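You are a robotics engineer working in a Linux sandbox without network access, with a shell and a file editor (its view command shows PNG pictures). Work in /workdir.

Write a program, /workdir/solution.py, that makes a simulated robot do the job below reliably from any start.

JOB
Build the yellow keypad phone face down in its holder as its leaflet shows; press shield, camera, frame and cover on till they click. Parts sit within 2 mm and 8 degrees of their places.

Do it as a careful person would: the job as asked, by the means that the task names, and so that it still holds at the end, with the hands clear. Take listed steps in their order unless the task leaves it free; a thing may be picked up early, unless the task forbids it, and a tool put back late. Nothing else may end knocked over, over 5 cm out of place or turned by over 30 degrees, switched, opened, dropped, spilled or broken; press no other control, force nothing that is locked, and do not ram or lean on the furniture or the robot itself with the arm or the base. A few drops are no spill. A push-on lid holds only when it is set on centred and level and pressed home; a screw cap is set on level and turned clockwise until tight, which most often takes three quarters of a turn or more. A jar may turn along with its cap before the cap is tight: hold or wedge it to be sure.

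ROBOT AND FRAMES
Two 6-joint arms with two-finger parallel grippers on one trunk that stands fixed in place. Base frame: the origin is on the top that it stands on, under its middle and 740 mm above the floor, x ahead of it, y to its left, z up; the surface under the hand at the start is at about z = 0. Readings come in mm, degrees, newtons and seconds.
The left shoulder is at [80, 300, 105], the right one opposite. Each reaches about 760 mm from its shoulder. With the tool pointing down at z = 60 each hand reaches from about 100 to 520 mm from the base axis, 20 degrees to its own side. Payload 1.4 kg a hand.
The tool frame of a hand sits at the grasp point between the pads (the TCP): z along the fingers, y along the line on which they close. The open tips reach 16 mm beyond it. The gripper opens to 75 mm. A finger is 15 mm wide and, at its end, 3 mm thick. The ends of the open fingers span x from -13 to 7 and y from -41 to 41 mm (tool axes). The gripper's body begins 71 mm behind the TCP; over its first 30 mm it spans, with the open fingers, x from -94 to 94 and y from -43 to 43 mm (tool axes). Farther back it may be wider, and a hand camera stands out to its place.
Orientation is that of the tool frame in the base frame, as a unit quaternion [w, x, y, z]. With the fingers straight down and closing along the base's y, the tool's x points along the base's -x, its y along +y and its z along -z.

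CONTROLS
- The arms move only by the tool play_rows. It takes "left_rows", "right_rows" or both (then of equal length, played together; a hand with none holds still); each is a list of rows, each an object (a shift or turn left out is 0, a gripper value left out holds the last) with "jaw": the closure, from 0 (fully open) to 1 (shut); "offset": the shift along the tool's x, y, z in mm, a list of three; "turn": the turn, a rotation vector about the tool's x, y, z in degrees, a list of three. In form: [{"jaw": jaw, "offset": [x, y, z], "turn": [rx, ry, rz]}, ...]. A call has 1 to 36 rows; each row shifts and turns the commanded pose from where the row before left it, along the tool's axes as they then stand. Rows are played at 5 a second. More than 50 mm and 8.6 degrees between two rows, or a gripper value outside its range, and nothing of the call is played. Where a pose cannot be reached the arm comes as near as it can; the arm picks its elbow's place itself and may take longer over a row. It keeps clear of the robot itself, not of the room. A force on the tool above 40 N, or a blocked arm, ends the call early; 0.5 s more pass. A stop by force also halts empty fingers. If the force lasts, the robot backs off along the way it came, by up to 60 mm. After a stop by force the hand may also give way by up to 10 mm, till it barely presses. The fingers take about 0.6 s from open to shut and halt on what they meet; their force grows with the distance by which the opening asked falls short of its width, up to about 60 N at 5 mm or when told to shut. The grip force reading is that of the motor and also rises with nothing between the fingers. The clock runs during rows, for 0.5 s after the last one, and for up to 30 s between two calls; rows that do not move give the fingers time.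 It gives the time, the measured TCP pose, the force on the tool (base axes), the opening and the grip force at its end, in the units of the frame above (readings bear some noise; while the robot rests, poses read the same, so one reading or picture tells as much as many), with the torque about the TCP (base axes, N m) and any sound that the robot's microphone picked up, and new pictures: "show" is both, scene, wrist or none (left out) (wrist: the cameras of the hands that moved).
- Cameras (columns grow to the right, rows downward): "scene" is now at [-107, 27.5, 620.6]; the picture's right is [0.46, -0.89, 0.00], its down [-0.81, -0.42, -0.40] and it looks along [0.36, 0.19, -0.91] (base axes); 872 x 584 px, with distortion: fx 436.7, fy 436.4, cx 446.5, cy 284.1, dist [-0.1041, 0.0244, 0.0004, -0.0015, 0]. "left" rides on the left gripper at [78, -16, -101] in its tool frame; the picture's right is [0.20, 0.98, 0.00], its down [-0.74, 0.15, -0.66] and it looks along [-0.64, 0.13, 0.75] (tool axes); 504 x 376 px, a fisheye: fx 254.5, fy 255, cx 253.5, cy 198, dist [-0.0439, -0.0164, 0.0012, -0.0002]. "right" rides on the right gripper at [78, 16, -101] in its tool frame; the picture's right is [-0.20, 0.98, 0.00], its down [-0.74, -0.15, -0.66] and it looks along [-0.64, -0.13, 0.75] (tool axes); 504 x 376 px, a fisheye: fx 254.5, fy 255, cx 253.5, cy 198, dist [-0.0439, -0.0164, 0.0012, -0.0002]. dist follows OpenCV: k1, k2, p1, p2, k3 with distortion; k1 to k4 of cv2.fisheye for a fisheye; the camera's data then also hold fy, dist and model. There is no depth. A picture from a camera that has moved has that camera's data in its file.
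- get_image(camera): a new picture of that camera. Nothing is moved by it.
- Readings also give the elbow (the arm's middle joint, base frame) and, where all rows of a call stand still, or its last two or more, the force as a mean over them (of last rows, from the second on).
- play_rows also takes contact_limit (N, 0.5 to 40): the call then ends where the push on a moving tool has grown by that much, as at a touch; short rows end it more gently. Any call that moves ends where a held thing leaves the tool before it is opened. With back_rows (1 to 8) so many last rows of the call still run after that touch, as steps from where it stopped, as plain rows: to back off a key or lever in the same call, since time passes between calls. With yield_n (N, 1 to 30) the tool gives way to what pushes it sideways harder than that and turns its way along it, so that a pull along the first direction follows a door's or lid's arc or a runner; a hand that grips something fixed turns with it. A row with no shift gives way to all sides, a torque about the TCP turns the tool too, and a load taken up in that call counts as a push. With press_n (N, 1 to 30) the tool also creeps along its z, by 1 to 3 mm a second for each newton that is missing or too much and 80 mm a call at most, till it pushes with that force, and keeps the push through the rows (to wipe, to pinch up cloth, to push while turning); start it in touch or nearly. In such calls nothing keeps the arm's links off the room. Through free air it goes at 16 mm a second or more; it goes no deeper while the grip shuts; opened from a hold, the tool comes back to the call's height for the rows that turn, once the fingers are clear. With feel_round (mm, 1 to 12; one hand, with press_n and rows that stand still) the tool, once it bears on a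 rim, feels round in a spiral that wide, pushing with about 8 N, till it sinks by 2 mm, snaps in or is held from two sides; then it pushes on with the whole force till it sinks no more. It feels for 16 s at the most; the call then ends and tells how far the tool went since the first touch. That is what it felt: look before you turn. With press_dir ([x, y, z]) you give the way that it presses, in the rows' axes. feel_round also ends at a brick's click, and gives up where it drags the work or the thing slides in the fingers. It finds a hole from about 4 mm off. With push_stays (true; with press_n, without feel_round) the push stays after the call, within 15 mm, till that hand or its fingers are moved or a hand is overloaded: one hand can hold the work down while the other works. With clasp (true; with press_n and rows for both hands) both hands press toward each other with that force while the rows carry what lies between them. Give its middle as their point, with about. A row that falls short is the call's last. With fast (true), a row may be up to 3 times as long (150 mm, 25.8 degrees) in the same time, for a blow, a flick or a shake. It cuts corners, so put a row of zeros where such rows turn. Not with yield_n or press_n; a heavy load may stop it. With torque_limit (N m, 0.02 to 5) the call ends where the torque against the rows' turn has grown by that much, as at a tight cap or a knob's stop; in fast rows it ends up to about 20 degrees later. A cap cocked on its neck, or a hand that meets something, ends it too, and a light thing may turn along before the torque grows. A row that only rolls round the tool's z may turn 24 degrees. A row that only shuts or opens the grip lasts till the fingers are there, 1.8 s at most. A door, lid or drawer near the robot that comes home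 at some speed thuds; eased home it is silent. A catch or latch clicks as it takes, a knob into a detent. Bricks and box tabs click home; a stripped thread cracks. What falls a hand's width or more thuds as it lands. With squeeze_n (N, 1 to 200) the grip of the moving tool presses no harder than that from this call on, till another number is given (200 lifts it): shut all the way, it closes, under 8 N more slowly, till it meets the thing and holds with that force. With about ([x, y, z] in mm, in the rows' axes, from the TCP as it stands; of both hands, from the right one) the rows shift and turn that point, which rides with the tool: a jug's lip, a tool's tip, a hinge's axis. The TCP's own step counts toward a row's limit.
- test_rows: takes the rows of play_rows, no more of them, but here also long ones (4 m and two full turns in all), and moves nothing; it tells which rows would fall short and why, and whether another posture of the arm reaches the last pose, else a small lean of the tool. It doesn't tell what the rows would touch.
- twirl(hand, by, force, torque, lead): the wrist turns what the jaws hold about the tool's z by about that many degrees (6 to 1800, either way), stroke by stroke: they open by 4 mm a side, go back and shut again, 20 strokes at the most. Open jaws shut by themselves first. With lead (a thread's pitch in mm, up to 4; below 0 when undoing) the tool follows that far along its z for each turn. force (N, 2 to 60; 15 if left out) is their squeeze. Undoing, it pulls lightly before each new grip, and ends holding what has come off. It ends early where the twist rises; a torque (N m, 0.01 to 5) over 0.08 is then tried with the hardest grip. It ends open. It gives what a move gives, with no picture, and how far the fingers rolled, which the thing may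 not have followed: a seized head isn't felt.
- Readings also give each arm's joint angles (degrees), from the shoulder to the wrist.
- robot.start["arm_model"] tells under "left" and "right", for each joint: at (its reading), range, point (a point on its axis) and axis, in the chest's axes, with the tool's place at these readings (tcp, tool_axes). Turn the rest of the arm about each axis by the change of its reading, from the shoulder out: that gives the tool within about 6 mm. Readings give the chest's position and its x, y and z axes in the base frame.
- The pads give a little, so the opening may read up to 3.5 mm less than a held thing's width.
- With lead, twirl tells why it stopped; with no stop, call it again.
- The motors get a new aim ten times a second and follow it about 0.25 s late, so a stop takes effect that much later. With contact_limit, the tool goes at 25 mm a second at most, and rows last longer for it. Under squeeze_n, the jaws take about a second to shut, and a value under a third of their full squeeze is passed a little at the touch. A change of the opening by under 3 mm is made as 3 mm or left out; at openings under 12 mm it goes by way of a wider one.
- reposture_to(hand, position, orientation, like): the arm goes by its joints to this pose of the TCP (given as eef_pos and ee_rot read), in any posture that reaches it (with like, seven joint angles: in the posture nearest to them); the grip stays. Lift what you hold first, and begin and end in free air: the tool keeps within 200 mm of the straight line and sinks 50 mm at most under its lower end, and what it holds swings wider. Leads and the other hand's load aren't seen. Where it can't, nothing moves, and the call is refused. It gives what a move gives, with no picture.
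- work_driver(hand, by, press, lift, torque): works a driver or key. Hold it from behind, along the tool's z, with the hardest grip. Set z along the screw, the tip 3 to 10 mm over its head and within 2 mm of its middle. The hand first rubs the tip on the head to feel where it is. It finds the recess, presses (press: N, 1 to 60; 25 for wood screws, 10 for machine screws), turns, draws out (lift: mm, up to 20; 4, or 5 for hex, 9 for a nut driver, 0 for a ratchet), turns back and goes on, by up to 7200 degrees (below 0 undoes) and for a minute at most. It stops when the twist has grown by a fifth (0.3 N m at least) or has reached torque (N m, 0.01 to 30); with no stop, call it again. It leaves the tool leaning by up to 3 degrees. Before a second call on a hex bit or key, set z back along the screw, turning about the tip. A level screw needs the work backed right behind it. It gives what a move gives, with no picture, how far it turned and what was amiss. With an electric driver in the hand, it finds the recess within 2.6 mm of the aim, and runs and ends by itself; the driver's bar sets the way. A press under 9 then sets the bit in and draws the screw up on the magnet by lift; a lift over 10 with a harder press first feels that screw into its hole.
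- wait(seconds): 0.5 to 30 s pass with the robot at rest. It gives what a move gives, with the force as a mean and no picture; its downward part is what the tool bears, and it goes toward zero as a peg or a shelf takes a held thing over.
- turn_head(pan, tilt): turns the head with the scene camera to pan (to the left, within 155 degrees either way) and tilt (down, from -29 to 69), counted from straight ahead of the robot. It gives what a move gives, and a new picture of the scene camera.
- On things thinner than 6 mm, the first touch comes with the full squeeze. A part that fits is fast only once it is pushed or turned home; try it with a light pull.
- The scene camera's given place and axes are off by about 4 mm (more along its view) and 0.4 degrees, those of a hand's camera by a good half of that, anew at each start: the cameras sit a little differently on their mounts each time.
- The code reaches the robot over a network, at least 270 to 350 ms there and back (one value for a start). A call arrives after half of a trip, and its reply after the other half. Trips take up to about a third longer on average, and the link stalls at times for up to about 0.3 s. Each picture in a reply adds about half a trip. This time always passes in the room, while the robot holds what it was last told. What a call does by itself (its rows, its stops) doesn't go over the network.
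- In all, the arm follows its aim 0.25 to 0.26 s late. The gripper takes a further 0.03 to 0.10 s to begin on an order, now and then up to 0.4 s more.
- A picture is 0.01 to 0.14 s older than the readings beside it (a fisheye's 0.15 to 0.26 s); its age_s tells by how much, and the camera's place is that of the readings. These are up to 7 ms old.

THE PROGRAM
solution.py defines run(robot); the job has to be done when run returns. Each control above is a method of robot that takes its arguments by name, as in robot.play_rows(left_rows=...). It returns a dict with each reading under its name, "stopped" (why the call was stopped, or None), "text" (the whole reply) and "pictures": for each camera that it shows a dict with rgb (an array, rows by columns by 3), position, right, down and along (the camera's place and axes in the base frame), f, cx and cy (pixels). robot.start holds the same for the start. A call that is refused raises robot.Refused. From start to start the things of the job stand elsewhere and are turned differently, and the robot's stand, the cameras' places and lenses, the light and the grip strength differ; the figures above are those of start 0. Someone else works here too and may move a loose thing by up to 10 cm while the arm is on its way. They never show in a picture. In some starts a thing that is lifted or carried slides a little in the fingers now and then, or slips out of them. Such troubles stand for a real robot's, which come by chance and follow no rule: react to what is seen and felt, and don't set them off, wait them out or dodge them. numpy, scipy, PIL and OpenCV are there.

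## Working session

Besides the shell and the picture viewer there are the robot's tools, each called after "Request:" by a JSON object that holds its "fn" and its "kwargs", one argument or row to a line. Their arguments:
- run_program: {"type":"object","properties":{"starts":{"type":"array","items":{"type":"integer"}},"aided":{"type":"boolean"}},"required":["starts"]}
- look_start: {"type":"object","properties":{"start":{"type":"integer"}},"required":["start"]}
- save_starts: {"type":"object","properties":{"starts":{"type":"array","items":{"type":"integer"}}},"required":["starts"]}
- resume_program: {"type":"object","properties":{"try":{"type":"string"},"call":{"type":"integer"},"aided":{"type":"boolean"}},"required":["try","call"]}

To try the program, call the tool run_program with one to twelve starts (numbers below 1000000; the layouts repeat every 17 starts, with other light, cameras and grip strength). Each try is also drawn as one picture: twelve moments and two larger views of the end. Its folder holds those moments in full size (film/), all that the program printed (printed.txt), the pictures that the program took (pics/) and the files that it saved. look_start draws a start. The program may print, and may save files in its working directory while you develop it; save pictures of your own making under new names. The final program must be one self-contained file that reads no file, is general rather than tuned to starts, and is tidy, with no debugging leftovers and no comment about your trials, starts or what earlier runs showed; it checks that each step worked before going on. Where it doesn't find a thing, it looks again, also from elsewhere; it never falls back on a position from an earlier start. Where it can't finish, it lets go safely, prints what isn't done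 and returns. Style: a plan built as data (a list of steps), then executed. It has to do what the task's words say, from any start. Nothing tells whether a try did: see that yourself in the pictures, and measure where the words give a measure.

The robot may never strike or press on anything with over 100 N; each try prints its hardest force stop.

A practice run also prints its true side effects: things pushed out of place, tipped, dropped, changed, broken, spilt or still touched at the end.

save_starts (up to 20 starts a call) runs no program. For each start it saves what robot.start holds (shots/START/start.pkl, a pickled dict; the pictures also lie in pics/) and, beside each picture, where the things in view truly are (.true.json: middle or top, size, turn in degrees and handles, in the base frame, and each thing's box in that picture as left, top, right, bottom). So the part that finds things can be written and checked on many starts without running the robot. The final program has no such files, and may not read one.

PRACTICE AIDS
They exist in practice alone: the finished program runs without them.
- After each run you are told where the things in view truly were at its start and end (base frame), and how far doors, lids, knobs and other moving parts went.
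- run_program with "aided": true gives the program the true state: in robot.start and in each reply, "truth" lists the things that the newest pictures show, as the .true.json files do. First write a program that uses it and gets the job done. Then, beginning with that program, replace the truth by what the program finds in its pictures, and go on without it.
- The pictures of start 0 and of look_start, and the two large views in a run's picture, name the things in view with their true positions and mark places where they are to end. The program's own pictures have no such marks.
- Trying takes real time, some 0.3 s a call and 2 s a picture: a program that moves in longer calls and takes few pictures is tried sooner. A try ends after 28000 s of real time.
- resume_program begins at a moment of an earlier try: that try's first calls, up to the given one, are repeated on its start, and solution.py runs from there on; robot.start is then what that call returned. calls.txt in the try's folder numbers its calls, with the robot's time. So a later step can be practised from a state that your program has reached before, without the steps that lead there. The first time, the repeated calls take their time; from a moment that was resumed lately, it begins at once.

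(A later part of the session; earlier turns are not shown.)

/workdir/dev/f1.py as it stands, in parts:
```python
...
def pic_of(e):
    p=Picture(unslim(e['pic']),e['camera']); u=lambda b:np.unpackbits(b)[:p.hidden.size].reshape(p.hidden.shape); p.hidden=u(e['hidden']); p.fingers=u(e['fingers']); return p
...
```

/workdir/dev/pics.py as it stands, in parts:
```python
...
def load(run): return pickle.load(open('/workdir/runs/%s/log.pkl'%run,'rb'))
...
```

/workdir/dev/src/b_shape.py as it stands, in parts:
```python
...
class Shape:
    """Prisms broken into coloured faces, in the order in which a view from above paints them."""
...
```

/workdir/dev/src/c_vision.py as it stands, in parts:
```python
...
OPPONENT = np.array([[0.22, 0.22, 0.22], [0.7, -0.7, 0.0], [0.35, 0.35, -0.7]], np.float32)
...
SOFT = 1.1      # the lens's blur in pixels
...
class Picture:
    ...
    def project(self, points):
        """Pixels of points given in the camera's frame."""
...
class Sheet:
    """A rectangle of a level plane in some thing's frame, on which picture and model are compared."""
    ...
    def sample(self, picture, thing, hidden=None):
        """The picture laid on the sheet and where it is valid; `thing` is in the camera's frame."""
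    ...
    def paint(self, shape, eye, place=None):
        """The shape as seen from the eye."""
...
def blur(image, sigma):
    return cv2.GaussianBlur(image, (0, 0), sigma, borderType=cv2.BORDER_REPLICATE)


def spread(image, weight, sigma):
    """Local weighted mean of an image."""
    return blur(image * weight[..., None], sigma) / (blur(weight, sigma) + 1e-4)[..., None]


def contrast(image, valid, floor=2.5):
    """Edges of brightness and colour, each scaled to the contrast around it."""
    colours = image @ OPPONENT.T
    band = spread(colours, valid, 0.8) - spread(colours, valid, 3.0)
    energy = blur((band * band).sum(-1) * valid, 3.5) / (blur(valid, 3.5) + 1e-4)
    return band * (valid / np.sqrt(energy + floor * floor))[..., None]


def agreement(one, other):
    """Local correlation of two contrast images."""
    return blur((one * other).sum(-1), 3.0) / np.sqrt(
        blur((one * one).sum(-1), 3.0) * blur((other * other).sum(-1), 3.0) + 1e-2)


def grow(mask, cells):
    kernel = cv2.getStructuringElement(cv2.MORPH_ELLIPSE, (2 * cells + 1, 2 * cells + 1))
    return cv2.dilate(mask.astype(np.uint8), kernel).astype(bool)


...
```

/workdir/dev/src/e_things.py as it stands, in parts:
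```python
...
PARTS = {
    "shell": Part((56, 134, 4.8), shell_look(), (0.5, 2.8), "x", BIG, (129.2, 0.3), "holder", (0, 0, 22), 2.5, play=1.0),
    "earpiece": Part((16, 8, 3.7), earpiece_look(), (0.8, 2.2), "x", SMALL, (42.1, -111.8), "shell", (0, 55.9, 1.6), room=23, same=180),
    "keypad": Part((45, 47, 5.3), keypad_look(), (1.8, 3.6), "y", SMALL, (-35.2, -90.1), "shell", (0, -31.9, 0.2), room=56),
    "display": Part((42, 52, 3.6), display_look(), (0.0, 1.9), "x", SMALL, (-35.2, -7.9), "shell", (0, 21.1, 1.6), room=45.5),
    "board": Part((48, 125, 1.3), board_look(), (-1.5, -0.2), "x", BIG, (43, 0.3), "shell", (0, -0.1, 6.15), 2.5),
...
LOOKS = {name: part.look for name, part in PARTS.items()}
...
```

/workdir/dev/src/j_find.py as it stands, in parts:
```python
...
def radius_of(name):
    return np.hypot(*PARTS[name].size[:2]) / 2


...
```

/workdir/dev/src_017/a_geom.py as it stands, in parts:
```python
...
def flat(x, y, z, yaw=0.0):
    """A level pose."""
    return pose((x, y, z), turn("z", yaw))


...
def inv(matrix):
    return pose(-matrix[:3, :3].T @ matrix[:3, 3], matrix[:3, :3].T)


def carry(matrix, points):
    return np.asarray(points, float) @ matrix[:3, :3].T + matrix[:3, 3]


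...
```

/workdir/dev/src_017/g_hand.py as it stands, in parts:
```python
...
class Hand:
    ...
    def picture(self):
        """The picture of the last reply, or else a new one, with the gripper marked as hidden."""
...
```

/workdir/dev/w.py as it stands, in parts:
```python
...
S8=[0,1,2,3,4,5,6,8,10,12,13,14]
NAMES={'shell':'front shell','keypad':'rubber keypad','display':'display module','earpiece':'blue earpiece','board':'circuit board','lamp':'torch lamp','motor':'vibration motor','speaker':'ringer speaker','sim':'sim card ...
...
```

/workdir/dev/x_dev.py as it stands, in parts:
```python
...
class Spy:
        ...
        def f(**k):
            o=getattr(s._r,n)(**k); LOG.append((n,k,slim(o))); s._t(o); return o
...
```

View /workdir/tmp/a.png

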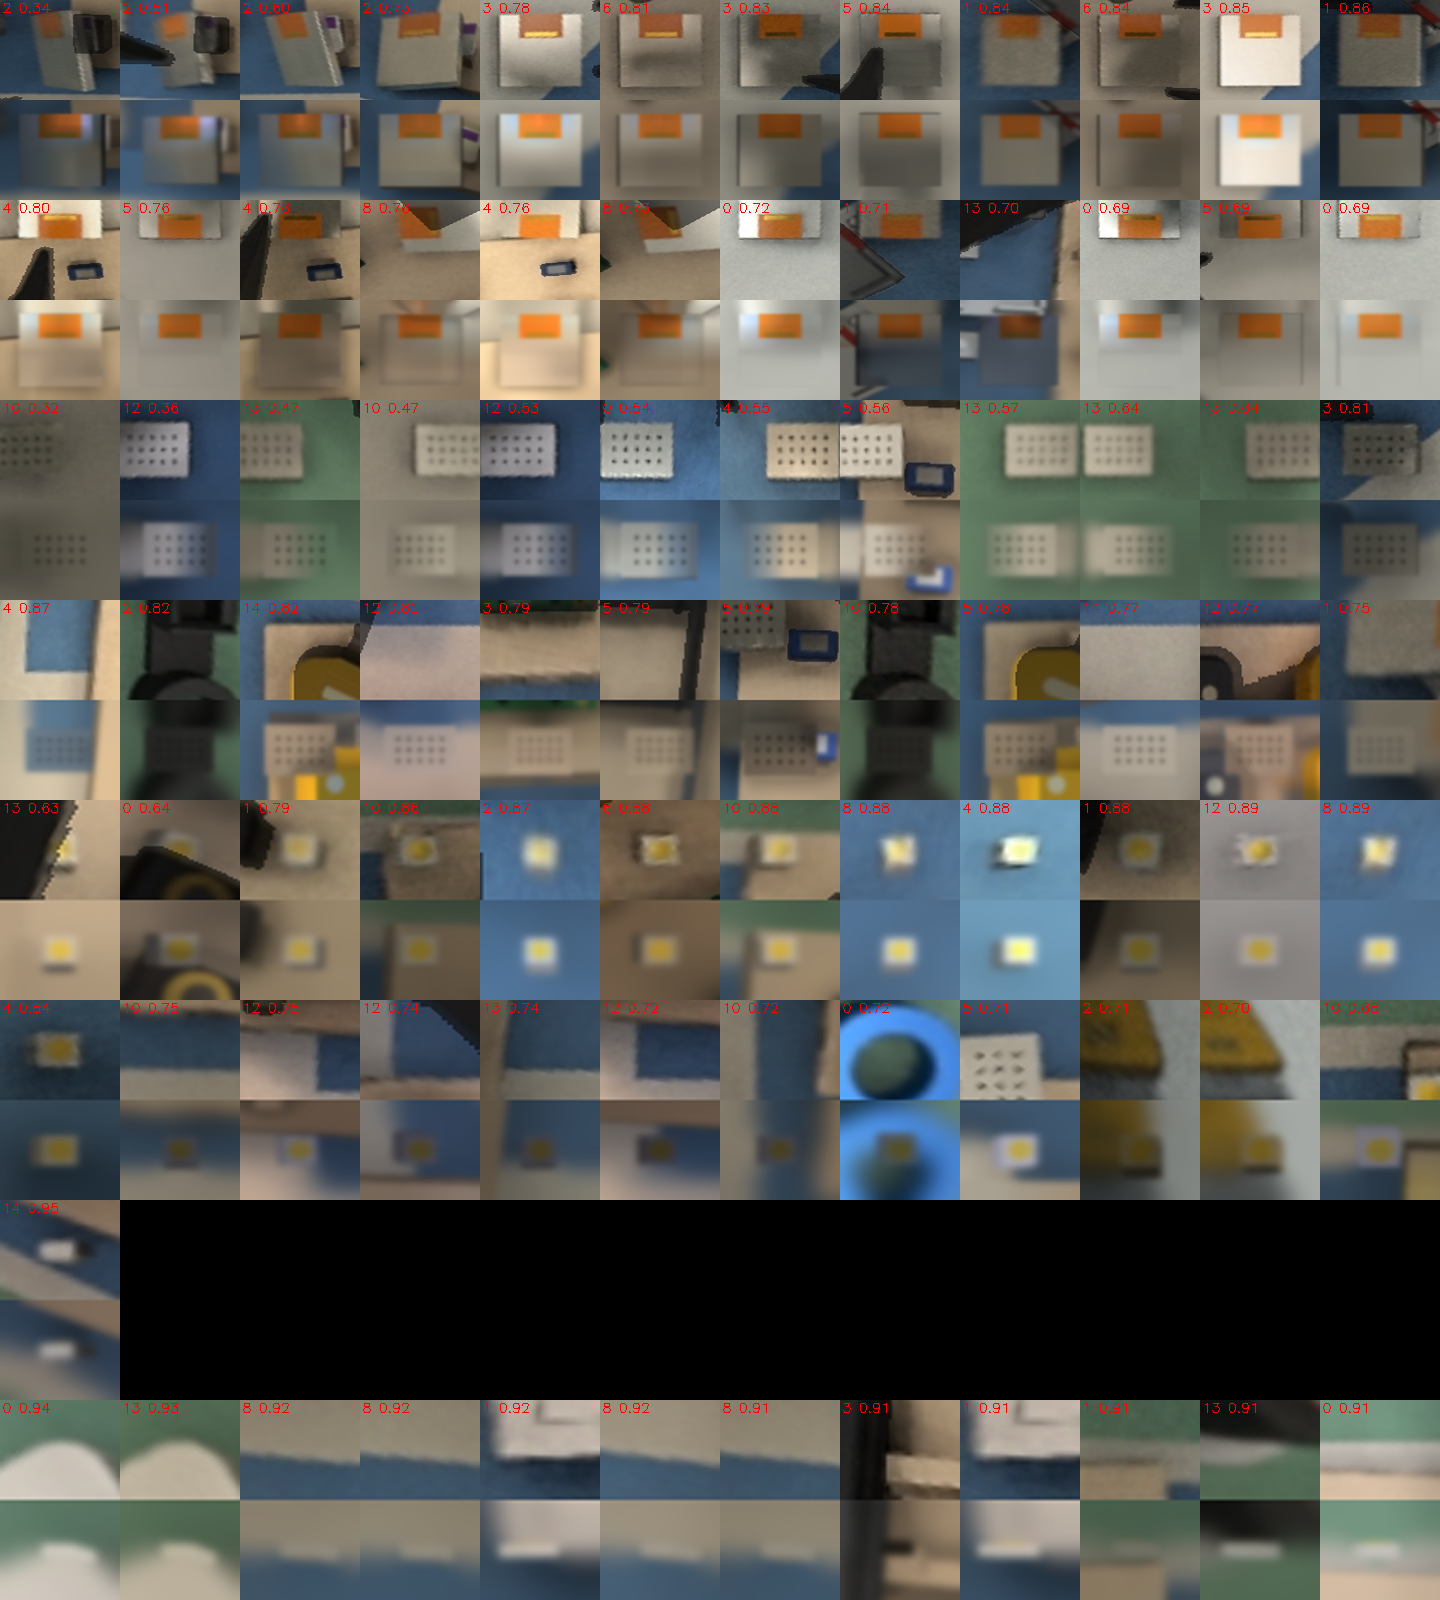

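```bash
cd /workdir/dev; cat > f4.py <<'E'
from w import *
R=pickle.load(open('db/leads.pkl','rb'))
def stats(image,valid,cover,colours,model,bare,soft):
    seen,drawn,b=contrast(image,valid),contrast(model,valid),contrast(bare,valid)
    edges=blur(np.abs(np.gradient(colours,axis=(0,1))).sum((0,3)).clip(0,60),1.0)*valid
    A=(agreement(seen-b,drawn-b)*edges).sum()/(edges.sum()+1e-3)
    near=grow(cover>.01,3)*valid; O=lambda x:((x@OPPONENT.T)**2).sum(-1)
    B=1-(O(image-model)*near).sum()/((O(image-bare)*near).sum()+1e-3)
    # rigid painting: one gain for the whole thing
    inside=(cover>.5)*valid; g=(image*inside[...,None]).sum()/((colours*inside[...,None]).sum()+1e-3)
    rigid=blur(np.minimum(colours*g+bare*(1-cover[...,None]),255).astype(np.float32),soft); d=contrast(rigid,valid)-b; s=seen-b
    C=((s*d).sum(-1)*near).sum()/np.sqrt(((s*s).sum(-1)*near).sum()*((d*d).sum(-1)*near).sum()+1e-3)
    D=1-(O(image-rigid)*near).sum()/((O(image-bare)*near).sum()+1e-3)
    d=drawn-b; E=((s*d).sum(-1)*near).sum()/np.sqrt(((s*s).sum(-1)*near).sum()*((d*d).sum(-1)*near).sum()+1e-3)
    wide=grow(cover>.01,7)*valid
    F=1-(O(image-rigid)*wide).sum()/((O(image-bare)*wide).sum()+1e-3)
    return A,B,C,D,E,F,C*max(D,0)**.5,(C+D)/2,g
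for r in R:
    r['st']=stats(*r['f']); r['off']=r['ok'] and np.linalg.norm(r['place'][:2,3]-r['truth']['centre'][:2])
for po in('display','shield','lamp','lamp on its side'):
    print(po)
    T=[r for r in R if r['posture']==po and r['ok'] and r['match']>.62]; 
    F=[r for r in R if r['posture']==po and not r['ok'] and not(r['truth'] and np.linalg.norm(r['place'][:2,3]-r['truth']['centre'][:2])<radius_of(r['n'])*1.5+8)]
    for k,nm in enumerate('ABCDEFGHg'):
        t=np.sort([r['st'][k] for r in T]); f=np.sort([r['st'][k] for r in F])[::-1]; print('  ',nm,'true',t[:7],'med %.2f'%np.median(t),'false',f[:6],len(f))
E
python f4.py
```

```text
display
   A true [0.61 0.65 0.68 0.7  0.71 0.74 0.76] med 0.85 false [0.86 0.69 0.69 0.69 0.64 0.59] 19
   B true [0.7  0.78 0.86 0.9  0.9  0.91 0.92] med 0.96 false [0.98 0.87 0.85 0.81 0.75 0.74] 19
   C true [0.37 0.5  0.58 0.6  0.61 0.69 0.69] med 0.85 false [0.83 0.82 0.79 0.76 0.75 0.72] 19
   D true [0.28 0.36 0.4  0.41 0.48 0.52 0.54] med 0.81 false [0.93 0.7  0.58 0.52 0.39 0.26] 19
   E true [0.75 0.79 0.8  0.81 0.83 0.83 0.84] med 0.88 false [0.88 0.88 0.83 0.83 0.75 0.73] 19
   F true [0.28 0.36 0.39 0.41 0.48 0.52 0.54] med 0.81 false [0.93 0.69 0.58 0.51 0.39 0.25] 19
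   G true [0.23 0.37 0.42 0.44 0.44 0.45 0.47] med 0.73 false [0.81 0.69 0.57 0.52 0.41 0.4 ] 19
   H true [0.38 0.49 0.55 0.56 0.58 0.6  0.62] med 0.82 false [0.88 0.76 0.67 0.62 0.53 0.52] 19
   g true [0.55 0.58 0.58 0.59 0.59 0.61 0.62] med 0.83 false [1.18 1.14 1.08 1.06 0.98 0.96] 19
shield
   A true [0.47 0.48 0.54 0.77 0.78 0.79 0.79] med 0.92 false [0.86 0.84 0.79 0.78 0.77 0.76] 129
   B true [0.51 0.8  0.87 0.87 0.9  0.9  0.92] med 0.96 false [0.98 0.97 0.97 0.97 0.97 0.97] 129
   C true [0.56 0.61 0.63 0.66 0.71 0.78 0.78] med 0.91 false [0.87 0.87 0.86 0.85 0.85 0.85] 129
   D true [-0.95 -0.12  0.33  0.33  0.58  0.58  0.62] med 0.84 false [0.97 0.94 0.93 0.92 0.92 0.91] 129
   E true [0.71 0.74 0.77 0.84 0.84 0.85 0.86] med 0.93 false [0.89 0.89 0.88 0.88 0.88 0.87] 129
   F true [-0.94 -0.12  0.32  0.33  0.56  0.57  0.62] med 0.84 false [0.96 0.93 0.92 0.91 0.9  0.89] 129
   G true [0.   0.   0.36 0.38 0.6  0.62 0.66] med 0.82 false [0.85 0.83 0.81 0.81 0.81 0.81] 129
   H true [-0.2   0.25  0.48  0.5   0.68  0.72  0.73] med 0.87 false [0.9  0.9  0.88 0.88 0.88 0.88] 129
   g true [0.45 0.46 0.46 0.51 0.53 0.56 0.63] med 0.86 false [1.54 1.54 1.52 1.51 1.5  1.44] 129
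lamp
   A true [0.71 0.73 0.75 0.82 0.82 0.85 0.86] med 0.89 false [0.82 0.81 0.79 0.78 0.77 0.77] 78
   B true [0.57 0.75 0.8  0.81 0.82 0.83 0.85] med 0.93 false [0.97 0.82 0.74 0.74 0.74 0.72] 78
   C true [0.59 0.62 0.66 0.66 0.7  0.7  0.75] med 0.85 false [0.84 0.82 0.79 0.79 0.79 0.78] 78
   D true [0.27 0.35 0.5  0.57 0.68 0.7  0.7 ] med 0.87 false [0.94 0.66 0.64 0.63 0.59 0.59] 78
   E true [0.76 0.81 0.81 0.86 0.87 0.87 0.88] med 0.91 false [0.84 0.82 0.82 0.8  0.79 0.79] 78
   F true [0.26 0.31 0.44 0.55 0.66 0.66 0.67] med 0.86 false [0.94 0.62 0.6  0.59 0.56 0.52] 78
   G true [0.32 0.39 0.49 0.49 0.53 0.61 0.65] med 0.79 false [0.82 0.66 0.63 0.63 0.57 0.56] 78
   H true [0.44 0.5  0.6  0.64 0.64 0.73 0.76] med 0.86 false [0.89 0.73 0.72 0.71 0.67 0.66] 78
   g true [0.5  0.5  0.55 0.6  0.63 0.65 0.67] med 0.85 false [1.59 1.56 1.54 1.39 1.34 1.27] 78
lamp on its side
   A true [0.91] med 0.91 false [0.94 0.91 0.91 0.9  0.88 0.88] 222
   B true [0.88] med 0.88 false [0.97 0.96 0.92 0.91 0.91 0.91] 222
   C true [0.64] med 0.64 false [0.93 0.91 0.91 0.9  0.9  0.89] 222
   D true [0.48] med 0.48 false [0.94 0.87 0.87 0.86 0.86 0.86] 222
   E true [0.93] med 0.93 false [0.93 0.93 0.92 0.92 0.92 0.92] 222
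   F true [0.41] med 0.41 false [0.92 0.81 0.81 0.81 0.8  0.79] 222
   G true [0.45] med 0.45 false [0.9  0.83 0.83 0.83 0.83 0.82] 222
   H true [0.56] med 0.56 false [0.93 0.88 0.88 0.87 0.87 0.87] 222
   g true [0.72] med 0.72 false [1.38 1.36 1.34 1.33 1.28 1.27] 222
```

```bash
cd /workdir/dev; cat > f4.py <<'E'
from w import *
R=pickle.load(open('db/leads.pkl','rb'))
def stats(image,valid,cover,colours,model,bare,soft):
    inside=(cover>.99)*valid*~grow(blur(cover,soft)<.8,0); inside=inside.astype(np.float32)
    nom=spread(colours,(cover>.99).astype(np.float32),soft)
    band=lambda x:(lambda c:(spread(c,inside,.6)-spread(c,inside,3.))*inside[...,None])(x@OPPONENT.T)
    a,b=band(image),band(nom); I=(a*b).sum()/np.sqrt((a*a).sum()*(b*b).sum()+1e-3)
    g=(image*inside[...,None]).sum()/((nom*inside[...,None]).sum()+1e-3); amp=(a*b).sum()/((b*b).sum()*g+1e-3)
    ny,nx=np.gradient(blur(cover,.7)); w=np.hypot(nx,ny); nx,ny=nx/(w+1e-6),ny/(w+1e-6); w=w*w*~grow(valid<.5,1)
    gy,gx=np.gradient(blur(image@OPPONENT.T,.6),axis=(0,1)); across=((gx*nx[...,None]+gy*ny[...,None])**2).sum(-1); tot=(gx*gx+gy*gy).sum(-1)
    o=across/(tot+1.5**2); O=(o*w).sum()/(w.sum()+1e-6)
    Q=min((o*w*m).sum()/((w*m).sum()+1e-6) if (w*m).sum()>.04*w.sum() else 1 for m in(nx>.7,nx<-.7,ny>.7,ny<-.7))
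    mi,mn=(image*inside[...,None]).sum((0,1)),(nom*inside[...,None]).sum((0,1)); hue=np.degrees(np.arccos(min(1,mi@mn/(np.linalg.norm(mi)*np.linalg.norm(mn)+1e-6))))
    return I,amp,O,Q,-hue,I*O,(I+O)/2,(2*I+O+Q)/4
for r in R: r['st']=stats(*r['f'])
for po in('display','shield','lamp','lamp on its side'):
    print(po)
    T=[r for r in R if r['posture']==po and r['ok'] and r['match']>.66]; 
    F=[r for r in R if r['posture']==po and not r['ok'] and not(r['truth'] and np.linalg.norm(r['place'][:2,3]-r['truth']['centre'][:2])<radius_of(r['n'])*1.5+8) and (r['truth'] or r['match']<.8 or 'side' in po)]
    for k,nm in enumerate(['I','amp','O','Q','hue','IO','I+O','all']):
        t=np.sort([r['st'][k] for r in T]); f=np.sort([r['st'][k] for r in F])[::-1]; print('  %4s'%nm,'true',t[:7],'med %.2f'%np.median(t),'false',f[:6],len(f))
    k=3 if 'side' in po else 5; F.sort(key=lambda r:-r['st'][k]); print([(r['s'],r['place'][:2,3].round(),np.array(r['st'][:5])) for r in F[:4]])
E
python f4.py
```

```text
display
     I true [0.48 0.49 0.56 0.59 0.64 0.64 0.65] med 0.75 false [0.45 0.44 0.25 0.23 0.13 0.12] 19
   amp true [0.41 0.43 0.45 0.49 0.49 0.55 0.58] med 0.80 false [0.66 0.58 0.19 0.16 0.13 0.09] 19
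     O true [0.56 0.62 0.63 0.71 0.72 0.73 0.73] med 0.88 false [0.9  0.84 0.75 0.73 0.68 0.68] 19
     Q true [0.25 0.32 0.38 0.4  0.52 0.55 0.57] med 0.77 false [0.81 0.19 0.15 0.15 0.14 0.12] 19
   hue true [-4.39 -3.85 -3.7  -3.65 -3.56 -3.23 -3.1 ] med -1.84 false [-0.76 -1.46 -1.87 -1.88 -1.91 -2.65] 19
    IO true [0.37 0.42 0.44 0.47 0.47 0.51 0.53] med 0.62 false [0.41 0.3  0.15 0.11 0.1  0.06] 19
   I+O true [0.62 0.67 0.67 0.69 0.7  0.72 0.73] med 0.80 false [0.68 0.56 0.48 0.45 0.4  0.37] 19
   all true [0.6  0.62 0.62 0.64 0.65 0.65 0.67] med 0.75 false [0.5  0.48 0.41 0.32 0.23 0.22] 19
[(14, array([324., 267.]), array([ 0.45,  0.66,  0.9 ,  0.19, -8.68], dtype=float32)), (5, array([319., 290.]), array([ 0.44,  0.58,  0.68,  0.06, -7.31], dtype=float32)), (1, array([524., 276.]), array([ 0.23,  0.19,  0.68,  0.14, -1.46], dtype=float32)), (10, array([306., 306.]), array([ 0.13,  0.16,  0.84,  0.81, -8.52], dtype=float32))]
shield
     I true [0.17 0.21 0.51 0.6  0.63 0.66 0.68] med 0.87 false [0.56 0.3  0.25 0.24 0.23 0.22] 129
   amp true [0.35 0.54 0.54 0.92 0.92 0.93 0.97] med 1.47 false [3.43 2.15 0.69 0.37 0.35 0.33] 129
     O true [0.33 0.52 0.75 0.76 0.78 0.79 0.83] med 0.96 false [0.87 0.75 0.74 0.74 0.73 0.7 ] 129
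     Q true [0.16 0.38 0.59 0.61 0.62 0.66 0.67] med 0.94 false [0.64 0.62 0.45 0.3  0.3  0.28] 129
   hue true [-5.36 -5.25 -5.14 -5.14 -4.94 -4.92 -4.82] med -3.16 false [-0.17 -0.42 -0.52 -0.59 -0.66 -0.67] 129
    IO true [0.16 0.17 0.29 0.39 0.49 0.51 0.58] med 0.80 false [0.17 0.17 0.13 0.12 0.11 0.1 ] 129
   I+O true [0.52 0.56 0.6  0.64 0.72 0.73 0.77] med 0.90 false [0.47 0.47 0.46 0.46 0.39 0.37] 129
   all true [0.48 0.55 0.56 0.6  0.67 0.73 0.73] med 0.89 false [0.34 0.33 0.31 0.31 0.3  0.27] 129
[(5, array([ 476., -264.]), array([ 0.25,  0.23,  0.7 ,  0.15, -7.37], dtype=float32)), (12, array([ 492., -211.]), array([ 0.24,  0.16,  0.7 ,  0.08, -4.02], dtype=float32)), (10, array([484., -39.]), array([ 0.18,  0.2 ,  0.74,  0.15, -7.96], dtype=float32)), (4, array([ 347., -411.]), array([ 0.22,  2.15,  0.56,  0.2 , -3.05], dtype=float32))]
lamp
     I true [0.63 0.69 0.75 0.76 0.77 0.77 0.77] med 0.91 false [0.95 0.66 0.57 0.55 0.54 0.54] 78
   amp true [0.66 0.74 0.77 0.82 0.82 0.89 0.89] med 1.12 false [1.14 0.94 0.61 0.58 0.53 0.5 ] 78
     O true [0.62 0.69 0.7  0.71 0.72 0.73 0.73] med 0.80 false [0.85 0.76 0.75 0.73 0.73 0.68] 78
     Q true [0.33 0.38 0.39 0.51 0.51 0.6  0.6 ] med 0.70 false [0.67 0.55 0.35 0.32 0.32 0.31] 78
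   hue true [-5.85 -5.33 -3.83 -3.82 -3.63 -2.82 -2.77] med -1.54 false [-2.37 -3.48 -3.57 -4.38 -4.42 -4.85] 78
    IO true [0.52 0.55 0.56 0.59 0.59 0.61 0.64] med 0.71 false [0.8  0.39 0.33 0.31 0.29 0.25] 78
   I+O true [0.72 0.75 0.75 0.77 0.78 0.78 0.81] med 0.85 false [0.9  0.62 0.58 0.55 0.54 0.5 ] 78
   all true [0.69 0.72 0.72 0.74 0.74 0.75 0.75] med 0.82 false [0.85 0.54 0.5  0.45 0.43 0.43] 78
[(4, array([514., -12.]), array([ 0.95,  1.14,  0.85,  0.67, -2.37], dtype=float32)), (2, array([576., 247.]), array([ 0.66,  0.94,  0.59,  0.27, -9.82], dtype=float32)), (0, array([ 224., -252.]), array([  0.57,   0.53,   0.58,   0.27, -15.73], dtype=float32)), (2, array([584., 241.]), array([  0.53,   0.61,   0.58,   0.15, -12.21], dtype=float32))]
lamp on its side
     I true [0.98] med 0.98 false [0.99 0.99 0.99 0.98 0.98 0.98] 222
   amp true [11.58] med 11.58 false [16.63 12.2  12.01 11.41 11.15 10.95] 222
     O true [0.73] med 0.73 false [0.92 0.9  0.89 0.77 0.76 0.74] 222
     Q true [0.69] med 0.69 false [0.92 0.81 0.8  0.42 0.41 0.37] 222
   hue true [-1.95] med -1.95 false [-0.23 -0.24 -0.27 -0.29 -0.3  -0.33] 222
    IO true [0.71] med 0.71 false [0.63 0.55 0.54 0.52 0.5  0.48] 222
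   I+O true [0.85] med 0.85 false [0.81 0.75 0.74 0.74 0.71 0.7 ] 222
   all true [0.84] med 0.84 false [0.73 0.65 0.65 0.63 0.62 0.61] 222
[(5, array([194., 158.]), array([  0.  ,   0.  ,   0.92,   0.92, -90.  ], dtype=float32)), (4, array([516., -12.]), array([ 0.03,  0.3 ,  0.89,  0.81, -9.52], dtype=float32)), (4, array([313., 165.]), array([-0.1 , -2.15,  0.9 ,  0.8 , -4.03], dtype=float32)), (14, array([ 436., -119.]), array([ 0.09,  0.26,  0.64,  0.42, -2.1 ], dtype=float32))]
```

```bash
cd /workdir/dev; cat > f5.py <<'E'
from f1 import *
import w
def grain(image,valid,floor=1.5):
    gy,gx=np.gradient(spread(image@OPPONENT.T,valid,.7),axis=(0,1)); xx,yy,xy=(gx*gx).sum(-1),(gy*gy).sum(-1),(gx*gy).sum(-1)
    return np.dstack([xx-yy,2*xy])*(~grow(valid<.5,1)/(xx+yy+floor**2))[...,None]
def search2(picture, shape, guess, reach, yaws, cell, hidden=None, count=1, mode=0):
    radius = np.hypot(*np.maximum(-shape.low, shape.high)[:2]) + 6 * cell
    field = Sheet(np.full(2, -reach - radius), np.full(2, reach + radius), shape.level, cell)
    image, valid = field.sample(picture, guess, hidden)
    seen = contrast(image, valid); energy = (seen * seen).sum(-1) + 0.35; G=grain(image,valid)
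    eye = inv(guess)[:3, 3]; soft = max(0.4, SOFT * np.linalg.norm(eye) / picture.focal[0] / cell); ground = np.median(image[valid > 0], 0)
    found = []
    for yaw in yaws:
        extent = np.minimum(np.abs(carry(flat(0, 0, 0, yaw), shape.points)).max(0) + 5 * cell, radius)
        patch = Sheet(-extent, extent, shape.level, cell); front = patch.paint(shape, eye, flat(0, 0, 0, yaw)); one=np.ones_like(front.cover)
        if mode==0:
            near = grow(front.cover > 0.01, 2).astype(np.float32); drawn = contrast(blur((front.colours + ground * (1 - front.cover[..., None])).astype(np.float32), soft), one) * near[..., None]
        else:
            inside=(front.cover>.99).astype(np.float32); drawn=contrast(spread(front.colours,inside,soft),inside)
        power = (drawn * drawn).sum(-1)+1e-6
        level = np.maximum(cv2.matchTemplate(energy, power / power.sum(), cv2.TM_CCORR), 0.35)
        scores = cv2.matchTemplate(seen, drawn / power.sum(), cv2.TM_CCORR) / np.sqrt(level)
        if mode>=1 or WO:
            gy,gx=np.gradient(blur(front.cover,.7)); t=np.dstack([gx*gx-gy*gy,2*gx*gy])/(gx*gx+gy*gy).sum()
            scores=(1-WO)*scores+WO*cv2.matchTemplate(G,t.astype(np.float32),cv2.TM_CCORR)
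        rows, columns = np.indices(scores.shape)
        x, y = columns * cell + field.origin[0] - patch.origin[0], rows * cell + field.origin[1] - patch.origin[1]
        scores[np.maximum(np.abs(x), np.abs(y)) > reach] = -1
        for _ in range(count):
            best = np.unravel_index(scores.argmax(), scores.shape)
            found.append((float(scores[best]), guess @ flat(x[best], y[best], 0, yaw)))
            scores[np.hypot(x - x[best], y - y[best]) < radius / 2] = -1
    distinct = []
    for score, thing in sorted(found, key=lambda pair: -pair[0]):
        if all(np.linalg.norm(thing[:3, 3] - other[:3, 3]) > radius / 2 for _, other in distinct): distinct.append((score, thing))
    return distinct[:count]
def job(a):
    global WO
    mode,WO=a; out={}
    for s in S8:
      for e in pickle.load(open(f'db/survey{s}.pkl','rb')):
        if e['tag']!='survey': continue
        p=pic_of(e); hid=grow(p.fingers,2).astype(np.uint8)
        for n in('display','shield','lamp'):
            t=e['truth'].get(NAMES[n])
            if not t: continue
            centre,reach=e['hand'][:2,3],125; d=np.array(t['centre'][:2])-centre
            px=p.project(carry(inv(e['cam']),t['centre'])).round().astype(int)
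            if np.abs(d).max()>reach-5 or not(0<=px[0]<p.rgb.shape[1] and 0<=px[1]<p.rgb.shape[0]) or (hid|p.hidden)[px[1],px[0]]: continue
            po=n+' on its side' if t['tilt']>60 else n
            shape=Shape(LOOKS[po]); pixel=np.linalg.norm(e['cam'][:3,3]-(*centre,0))/p.focal[0]; rad=radius_of(po); cell=max(pixel*.8,rad/16)
            r=search2(p,shape,inv(e['cam'])@flat(*centre,2),reach,np.arange(0,PARTS[po].same,min(30,np.degrees(2.5*cell/rad))),cell,hid,20,mode)
            dist=[np.linalg.norm((e['cam']@T)[:2,3]-t['centre'][:2]) for _,T in r]; k=[i for i,x in enumerate(dist) if x<8+rad/4]
            out.setdefault(n,[]).append('%d:%s(%.2f)'%(s,k[0] if k else '--',(r[k[0]][0]-max(x[0] for i,x in enumerate(r) if i not in k)) if k else 0))
    return 'mode %d w %.1f\n'%a+'\n'.join('   '+n+' '+' '.join(v) for n,v in out.items())
if __name__=='__main__':
    with mp.Pool(2) as P: print('\n'.join(P.map(job,[(0,0),(0,.4),(1,0),(1,.3),(1,.5),(1,.7)])))
E
python f5.py
```

```text
mode 0 w 0.0
   shield 0:0(0.21) 1:0(0.14) 2:--(0.00) 4:0(0.19) 5:0(0.07) 6:1(-0.01) 8:8(-0.07) 10:0(0.14) 12:0(0.18) 13:0(0.27) 14:0(0.21)
   display 0:0(0.02) 1:0(0.16) 1:0(0.12) 2:15(-0.13) 2:0(0.04) 8:0(0.20) 10:0(0.34) 12:0(0.24) 13:0(0.29) 14:0(0.31)
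   lamp 1:0(0.17) 1:0(0.22) 2:0(0.20) 3:0(0.20) 4:0(0.14) 4:0(0.24) 5:0(0.24) 6:0(0.17) 6:0(0.19) 8:0(0.27) 13:0(0.11) 14:3(-0.01)
mode 0 w 0.4
   shield 0:0(0.35) 1:0(0.21) 2:--(0.00) 4:0(0.28) 5:0(0.26) 6:1(-0.02) 8:10(-0.18) 10:0(0.28) 12:0(0.31) 13:0(0.25) 14:0(0.22)
   display 0:0(0.10) 1:0(0.21) 1:0(0.19) 2:9(-0.19) 2:1(-0.03) 8:0(0.26) 10:0(0.28) 12:0(0.26) 13:0(0.42) 14:0(0.46)
   lamp 1:0(0.26) 1:0(0.31) 2:0(0.26) 3:0(0.23) 4:0(0.26) 4:0(0.35) 5:0(0.26) 6:0(0.22) 6:0(0.25) 8:0(0.38) 13:0(0.05) 14:0(0.03)
mode 1 w 0.0
   shield 0:0(0.17) 1:0(0.17) 2:0(0.09) 4:8(-0.07) 5:0(0.19) 6:5(-0.06) 8:--(0.00) 10:0(0.18) 12:0(0.06) 13:0(0.03) 14:0(0.12)
   display 0:0(0.05) 1:0(0.06) 1:0(0.03) 2:0(0.06) 2:2(-0.03) 8:1(-0.00) 10:0(0.14) 12:0(0.08) 13:1(-0.01) 14:1(-0.00)
   lamp 1:0(0.21) 1:0(0.10) 2:--(0.00) 3:0(0.11) 4:--(0.00) 4:--(0.00) 5:0(0.01) 6:0(0.18) 6:0(0.13) 8:17(-0.10) 13:0(0.11) 14:10(-0.14)
mode 1 w 0.3
   shield 0:0(0.35) 1:0(0.34) 2:0(0.18) 4:0(0.14) 5:0(0.30) 6:1(-0.05) 8:--(0.00) 10:0(0.31) 12:0(0.23) 13:0(0.19) 14:0(0.18)
   display 0:0(0.17) 1:0(0.23) 1:0(0.16) 2:0(0.02) 2:0(0.03) 8:0(0.13) 10:0(0.28) 12:0(0.28) 13:0(0.20) 14:0(0.24)
   lamp 1:0(0.29) 1:0(0.30) 2:3(-0.06) 3:0(0.22) 4:0(0.04) 4:0(0.15) 5:0(0.20) 6:0(0.23) 6:0(0.19) 8:0(0.11) 13:0(0.06) 14:0(0.01)
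mode 1 w 0.5
   shield 0:0(0.42) 1:0(0.33) 2:0(0.19) 4:0(0.22) 5:0(0.36) 6:1(-0.05) 8:14(-0.17) 10:0(0.37) 12:0(0.32) 13:0(0.18) 14:0(0.19)
   display 0:0(0.25) 1:0(0.18) 1:0(0.05) 2:2(-0.10) 2:0(0.09) 8:0(0.19) 10:0(0.31) 12:0(0.23) 13:0(0.33) 14:0(0.36)
   lamp 1:0(0.25) 1:0(0.35) 2:0(0.03) 3:0(0.23) 4:0(0.13) 4:0(0.18) 5:0(0.28) 6:0(0.25) 6:0(0.22) 8:0(0.26) 13:1(-0.01) 14:0(0.08)
mode 1 w 0.7
   shield 0:0(0.44) 1:0(0.31) 2:0(0.14) 4:0(0.23) 5:0(0.38) 6:1(-0.04) 8:9(-0.17) 10:0(0.37) 12:0(0.37) 13:0(0.17) 14:0(0.19)
   display 0:0(0.29) 1:0(0.09) 1:1(-0.06) 2:2(-0.21) 2:1(-0.00) 8:0(0.07) 10:0(0.23) 12:0(0.12) 13:0(0.33) 14:0(0.48)
   lamp 1:0(0.20) 1:0(0.35) 2:0(0.12) 3:0(0.15) 4:0(0.22) 4:0(0.21) 5:0(0.27) 6:0(0.22) 6:0(0.20) 8:0(0.35) 13:5(-0.16) 14:0(0.00)
```

```bash
cd /workdir/dev; ls -la . src; cat mk.sh; wc -l src/*.py
```

```text
.:
total 992
drwxr-xr-x 5 agent agent   4096 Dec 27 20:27 .
drwxr-xr-x 9 agent agent   4096 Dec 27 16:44 ..
-rw-r--r-- 1 agent agent  87731 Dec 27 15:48 aligned.pkl
-rw-r--r-- 1 agent agent    514 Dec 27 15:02 an1.py
-rw-r--r-- 1 agent agent    647 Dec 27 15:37 an2.py
-rw-r--r-- 1 agent agent    831 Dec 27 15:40 an3.py
-rw-r--r-- 1 agent agent   5665 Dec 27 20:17 b1.log
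-rw-r--r-- 1 agent agent   1888 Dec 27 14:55 base.py
-rw-r--r-- 1 agent agent   8252 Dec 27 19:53 bundle.py
-rw-r--r-- 1 agent agent   2550 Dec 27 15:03 cam.py
-rw-r--r-- 1 agent agent   1157 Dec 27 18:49 coll.py
-rw-r--r-- 1 agent agent    684 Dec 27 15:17 data.py
drwxr-xr-x 2 agent agent   4096 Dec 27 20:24 db
-rw-r--r-- 1 agent agent  10941 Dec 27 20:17 e_things_bundle.py
-rw-r--r-- 1 agent agent  10941 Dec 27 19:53 e_things_prebundle.py
-rw-r--r-- 1 agent agent    413 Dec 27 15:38 f0.py
-rw-r--r-- 1 agent agent   2163 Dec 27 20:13 f1.py
-rw-r--r-- 1 agent agent   1612 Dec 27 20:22 f2.py
-rw-r--r-- 1 agent agent   2195 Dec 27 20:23 f3.py
-rw-r--r-- 1 agent agent   1972 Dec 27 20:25 f4.py
-rw-r--r-- 1 agent agent   4098 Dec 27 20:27 f5.py
-rw-r--r-- 1 agent agent   1168 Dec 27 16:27 fingers.pkl
-rw-r--r-- 1 agent agent   1292 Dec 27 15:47 g1.py
-rw-r--r-- 1 agent agent   1104 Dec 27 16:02 g2.py
-rw-r--r-- 1 agent agent   1329 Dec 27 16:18 g3.py
-rw-r--r-- 1 agent agent   1118 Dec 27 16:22 g4.py
-rw-r--r-- 1 agent agent   1417 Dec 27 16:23 g5.py
-rw-r--r-- 1 agent agent   4360 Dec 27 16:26 g6.py
-rw-r--r-- 1 agent agent    690 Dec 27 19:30 glob_t.py
-rw-r--r-- 1 agent agent   4782 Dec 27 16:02 gn.py
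-rw-r--r-- 1 agent agent    122 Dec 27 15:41 head.py
-rw-r--r-- 1 agent agent    713 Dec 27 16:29 k1.py
-rw-r--r-- 1 agent agent   1272 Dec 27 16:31 k2.py
-rw-r--r-- 1 agent agent    331 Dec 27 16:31 k3.py
-rw-r--r-- 1 agent agent   2908 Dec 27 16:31 k4.py
-rw-r--r-- 1 agent agent    803 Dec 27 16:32 k5.py
-rw-r--r-- 1 agent agent    334 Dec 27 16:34 k6.py
-rw-r--r-- 1 agent agent   1437 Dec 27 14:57 kin.py
-rw-r--r-- 1 agent agent    695 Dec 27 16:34 l1.py
-rw-r--r-- 1 agent agent    627 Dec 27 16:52 l2.py
-rw-r--r-- 1 agent agent   1437 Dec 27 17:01 l3.py
-rw-r--r-- 1 agent agent   1082 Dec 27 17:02 l4.py
-rw-r--r-- 1 agent agent   2018 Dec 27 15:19 m0.py
-rw-r--r-- 1 agent agent   1438 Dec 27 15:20 m1.py
-rw-r--r-- 1 agent agent   1441 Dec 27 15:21 m2.py
-rw-r--r-- 1 agent agent   2422 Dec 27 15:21 m3.py
-rwxr-xr-x 1 agent agent    322 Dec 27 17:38 mk.sh
-rw-r--r-- 1 agent agent    723 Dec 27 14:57 mont.py
-rw-r--r-- 1 agent agent   1508 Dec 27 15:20 mos.py
-rw-r--r-- 1 agent agent   1030 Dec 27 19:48 norm.py
-rw-r--r-- 1 agent agent 507660 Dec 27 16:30 obs.pkl
-rw-r--r-- 1 agent agent   3284 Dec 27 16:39 old_chain.py
-rw-r--r-- 1 agent agent   3114 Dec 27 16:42 old_shape.py
-rw-r--r-- 1 agent agent  11474 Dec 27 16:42 old_vision.py
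-rw-r--r-- 1 agent agent   1407 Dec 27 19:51 p1.log
-rw-r--r-- 1 agent agent   2076 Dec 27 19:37 par.py
-rw-r--r-- 1 agent agent    963 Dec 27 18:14 pics.py
-rw-r--r-- 1 agent agent   9202 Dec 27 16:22 pm.py
-rw-r--r-- 1 agent agent   3334 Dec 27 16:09 pm_1hrack.pkl
-rw-r--r-- 1 agent agent   2108 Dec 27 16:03 pm_2srack.pkl
-rw-r--r-- 1 agent agent    754 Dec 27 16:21 pm_3holder.pkl
-rw-r--r-- 1 agent agent    264 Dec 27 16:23 pm_4display.pkl
-rw-r--r-- 1 agent agent    271 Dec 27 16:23 pm_4lamp.pkl
-rw-r--r-- 1 agent agent    299 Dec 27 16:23 pm_4shield.pkl
-rw-r--r-- 1 agent agent    406 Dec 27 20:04 r1.py
-rw-r--r-- 1 agent agent   2285 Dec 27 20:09 r2.py
-rw-r--r-- 1 agent agent    987 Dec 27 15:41 reach.py
-rw-r--r-- 1 agent agent   2235 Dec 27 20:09 rp.py
-rw-r--r-- 1 agent agent    535 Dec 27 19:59 s1.py
drwxr-xr-x 2 agent agent   4096 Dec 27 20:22 src
drwxr-xr-x 2 agent agent   4096 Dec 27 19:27 src_017
-rw-r--r-- 1 agent agent    402 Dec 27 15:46 t.py
-rw-r--r-- 1 agent agent   6033 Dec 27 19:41 t1.log
-rw-r--r-- 1 agent agent   1349 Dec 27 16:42 t1.py
-rw-r--r-- 1 agent agent   2855 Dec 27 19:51 t2.log
-rw-r--r-- 1 agent agent   2630 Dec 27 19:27 tu.py
-rw-r--r-- 1 agent agent   5091 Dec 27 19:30 tune.py
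-rw-r--r-- 1 agent agent   2386 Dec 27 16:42 v.py
-rw-r--r-- 1 agent agent   1310 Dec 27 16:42 w.py
-rw-r--r-- 1 agent agent   5060 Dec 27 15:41 x_collect.py
-rw-r--r-- 1 agent agent   2459 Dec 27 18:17 x_dev.py
-rw-r--r-- 1 agent agent   2213 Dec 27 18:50 x_one.py
-rw-r--r-- 1 agent agent    914 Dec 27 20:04 x_self.py
-rw-r--r-- 1 agent agent    994 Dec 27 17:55 x_setup.py
-rw-r--r-- 1 agent agent   2729 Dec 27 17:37 x_touch.py
-rw-r--r-- 1 agent agent   4106 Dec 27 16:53 x_two.py

src:
total 96
drwxr-xr-x 2 agent agent  4096 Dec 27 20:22 .
drwxr-xr-x 5 agent agent  4096 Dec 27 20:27 ..
-rw-r--r-- 1 agent agent   529 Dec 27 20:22 0_head.py
-rw-r--r-- 1 agent agent  2019 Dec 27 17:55 a_geom.py
-rw-r--r-- 1 agent agent  3449 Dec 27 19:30 b_shape.py
-rw-r--r-- 1 agent agent 14770 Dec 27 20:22 c_vision.py
-rw-r--r-- 1 agent agent  3223 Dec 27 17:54 d_chain.py
-rw-r--r-- 1 agent agent 11459 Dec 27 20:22 e_things.py
-rw-r--r-- 1 agent agent  3975 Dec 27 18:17 f_map.py
-rw-r--r-- 1 agent agent 10822 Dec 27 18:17 g_hand.py
-rw-r--r-- 1 agent agent  4109 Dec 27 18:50 h_sight.py
-rw-r--r-- 1 agent agent  4312 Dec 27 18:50 i_bench.py
-rw-r--r-- 1 agent agent  2341 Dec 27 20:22 j_find.py
-rw-r--r-- 1 agent agent  7991 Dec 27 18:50 j_parts.py
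#!/bin/bash
cd /workdir/dev; python - "$@" <<'PY'
import glob,sys
open('../solution.py','w').write('\n\n'.join(open(f).read() for f in sorted(glob.glob('src/*.py'))+sys.argv[1:]))
PY
python -m py_compile ../solution.py
grep -q "^def run" ../solution.py || echo NO RUN; python -m pyflakes ../solution.py 2>/dev/null | head
   14 src/0_head.py
   75 src/a_geom.py
   63 src/b_shape.py
  263 src/c_vision.py
   65 src/d_chain.py
  220 src/e_things.py
   93 src/f_map.py
  192 src/g_hand.py
   81 src/h_sight.py
   79 src/i_bench.py
   44 src/j_find.py
  160 src/j_parts.py
 1349 total
```

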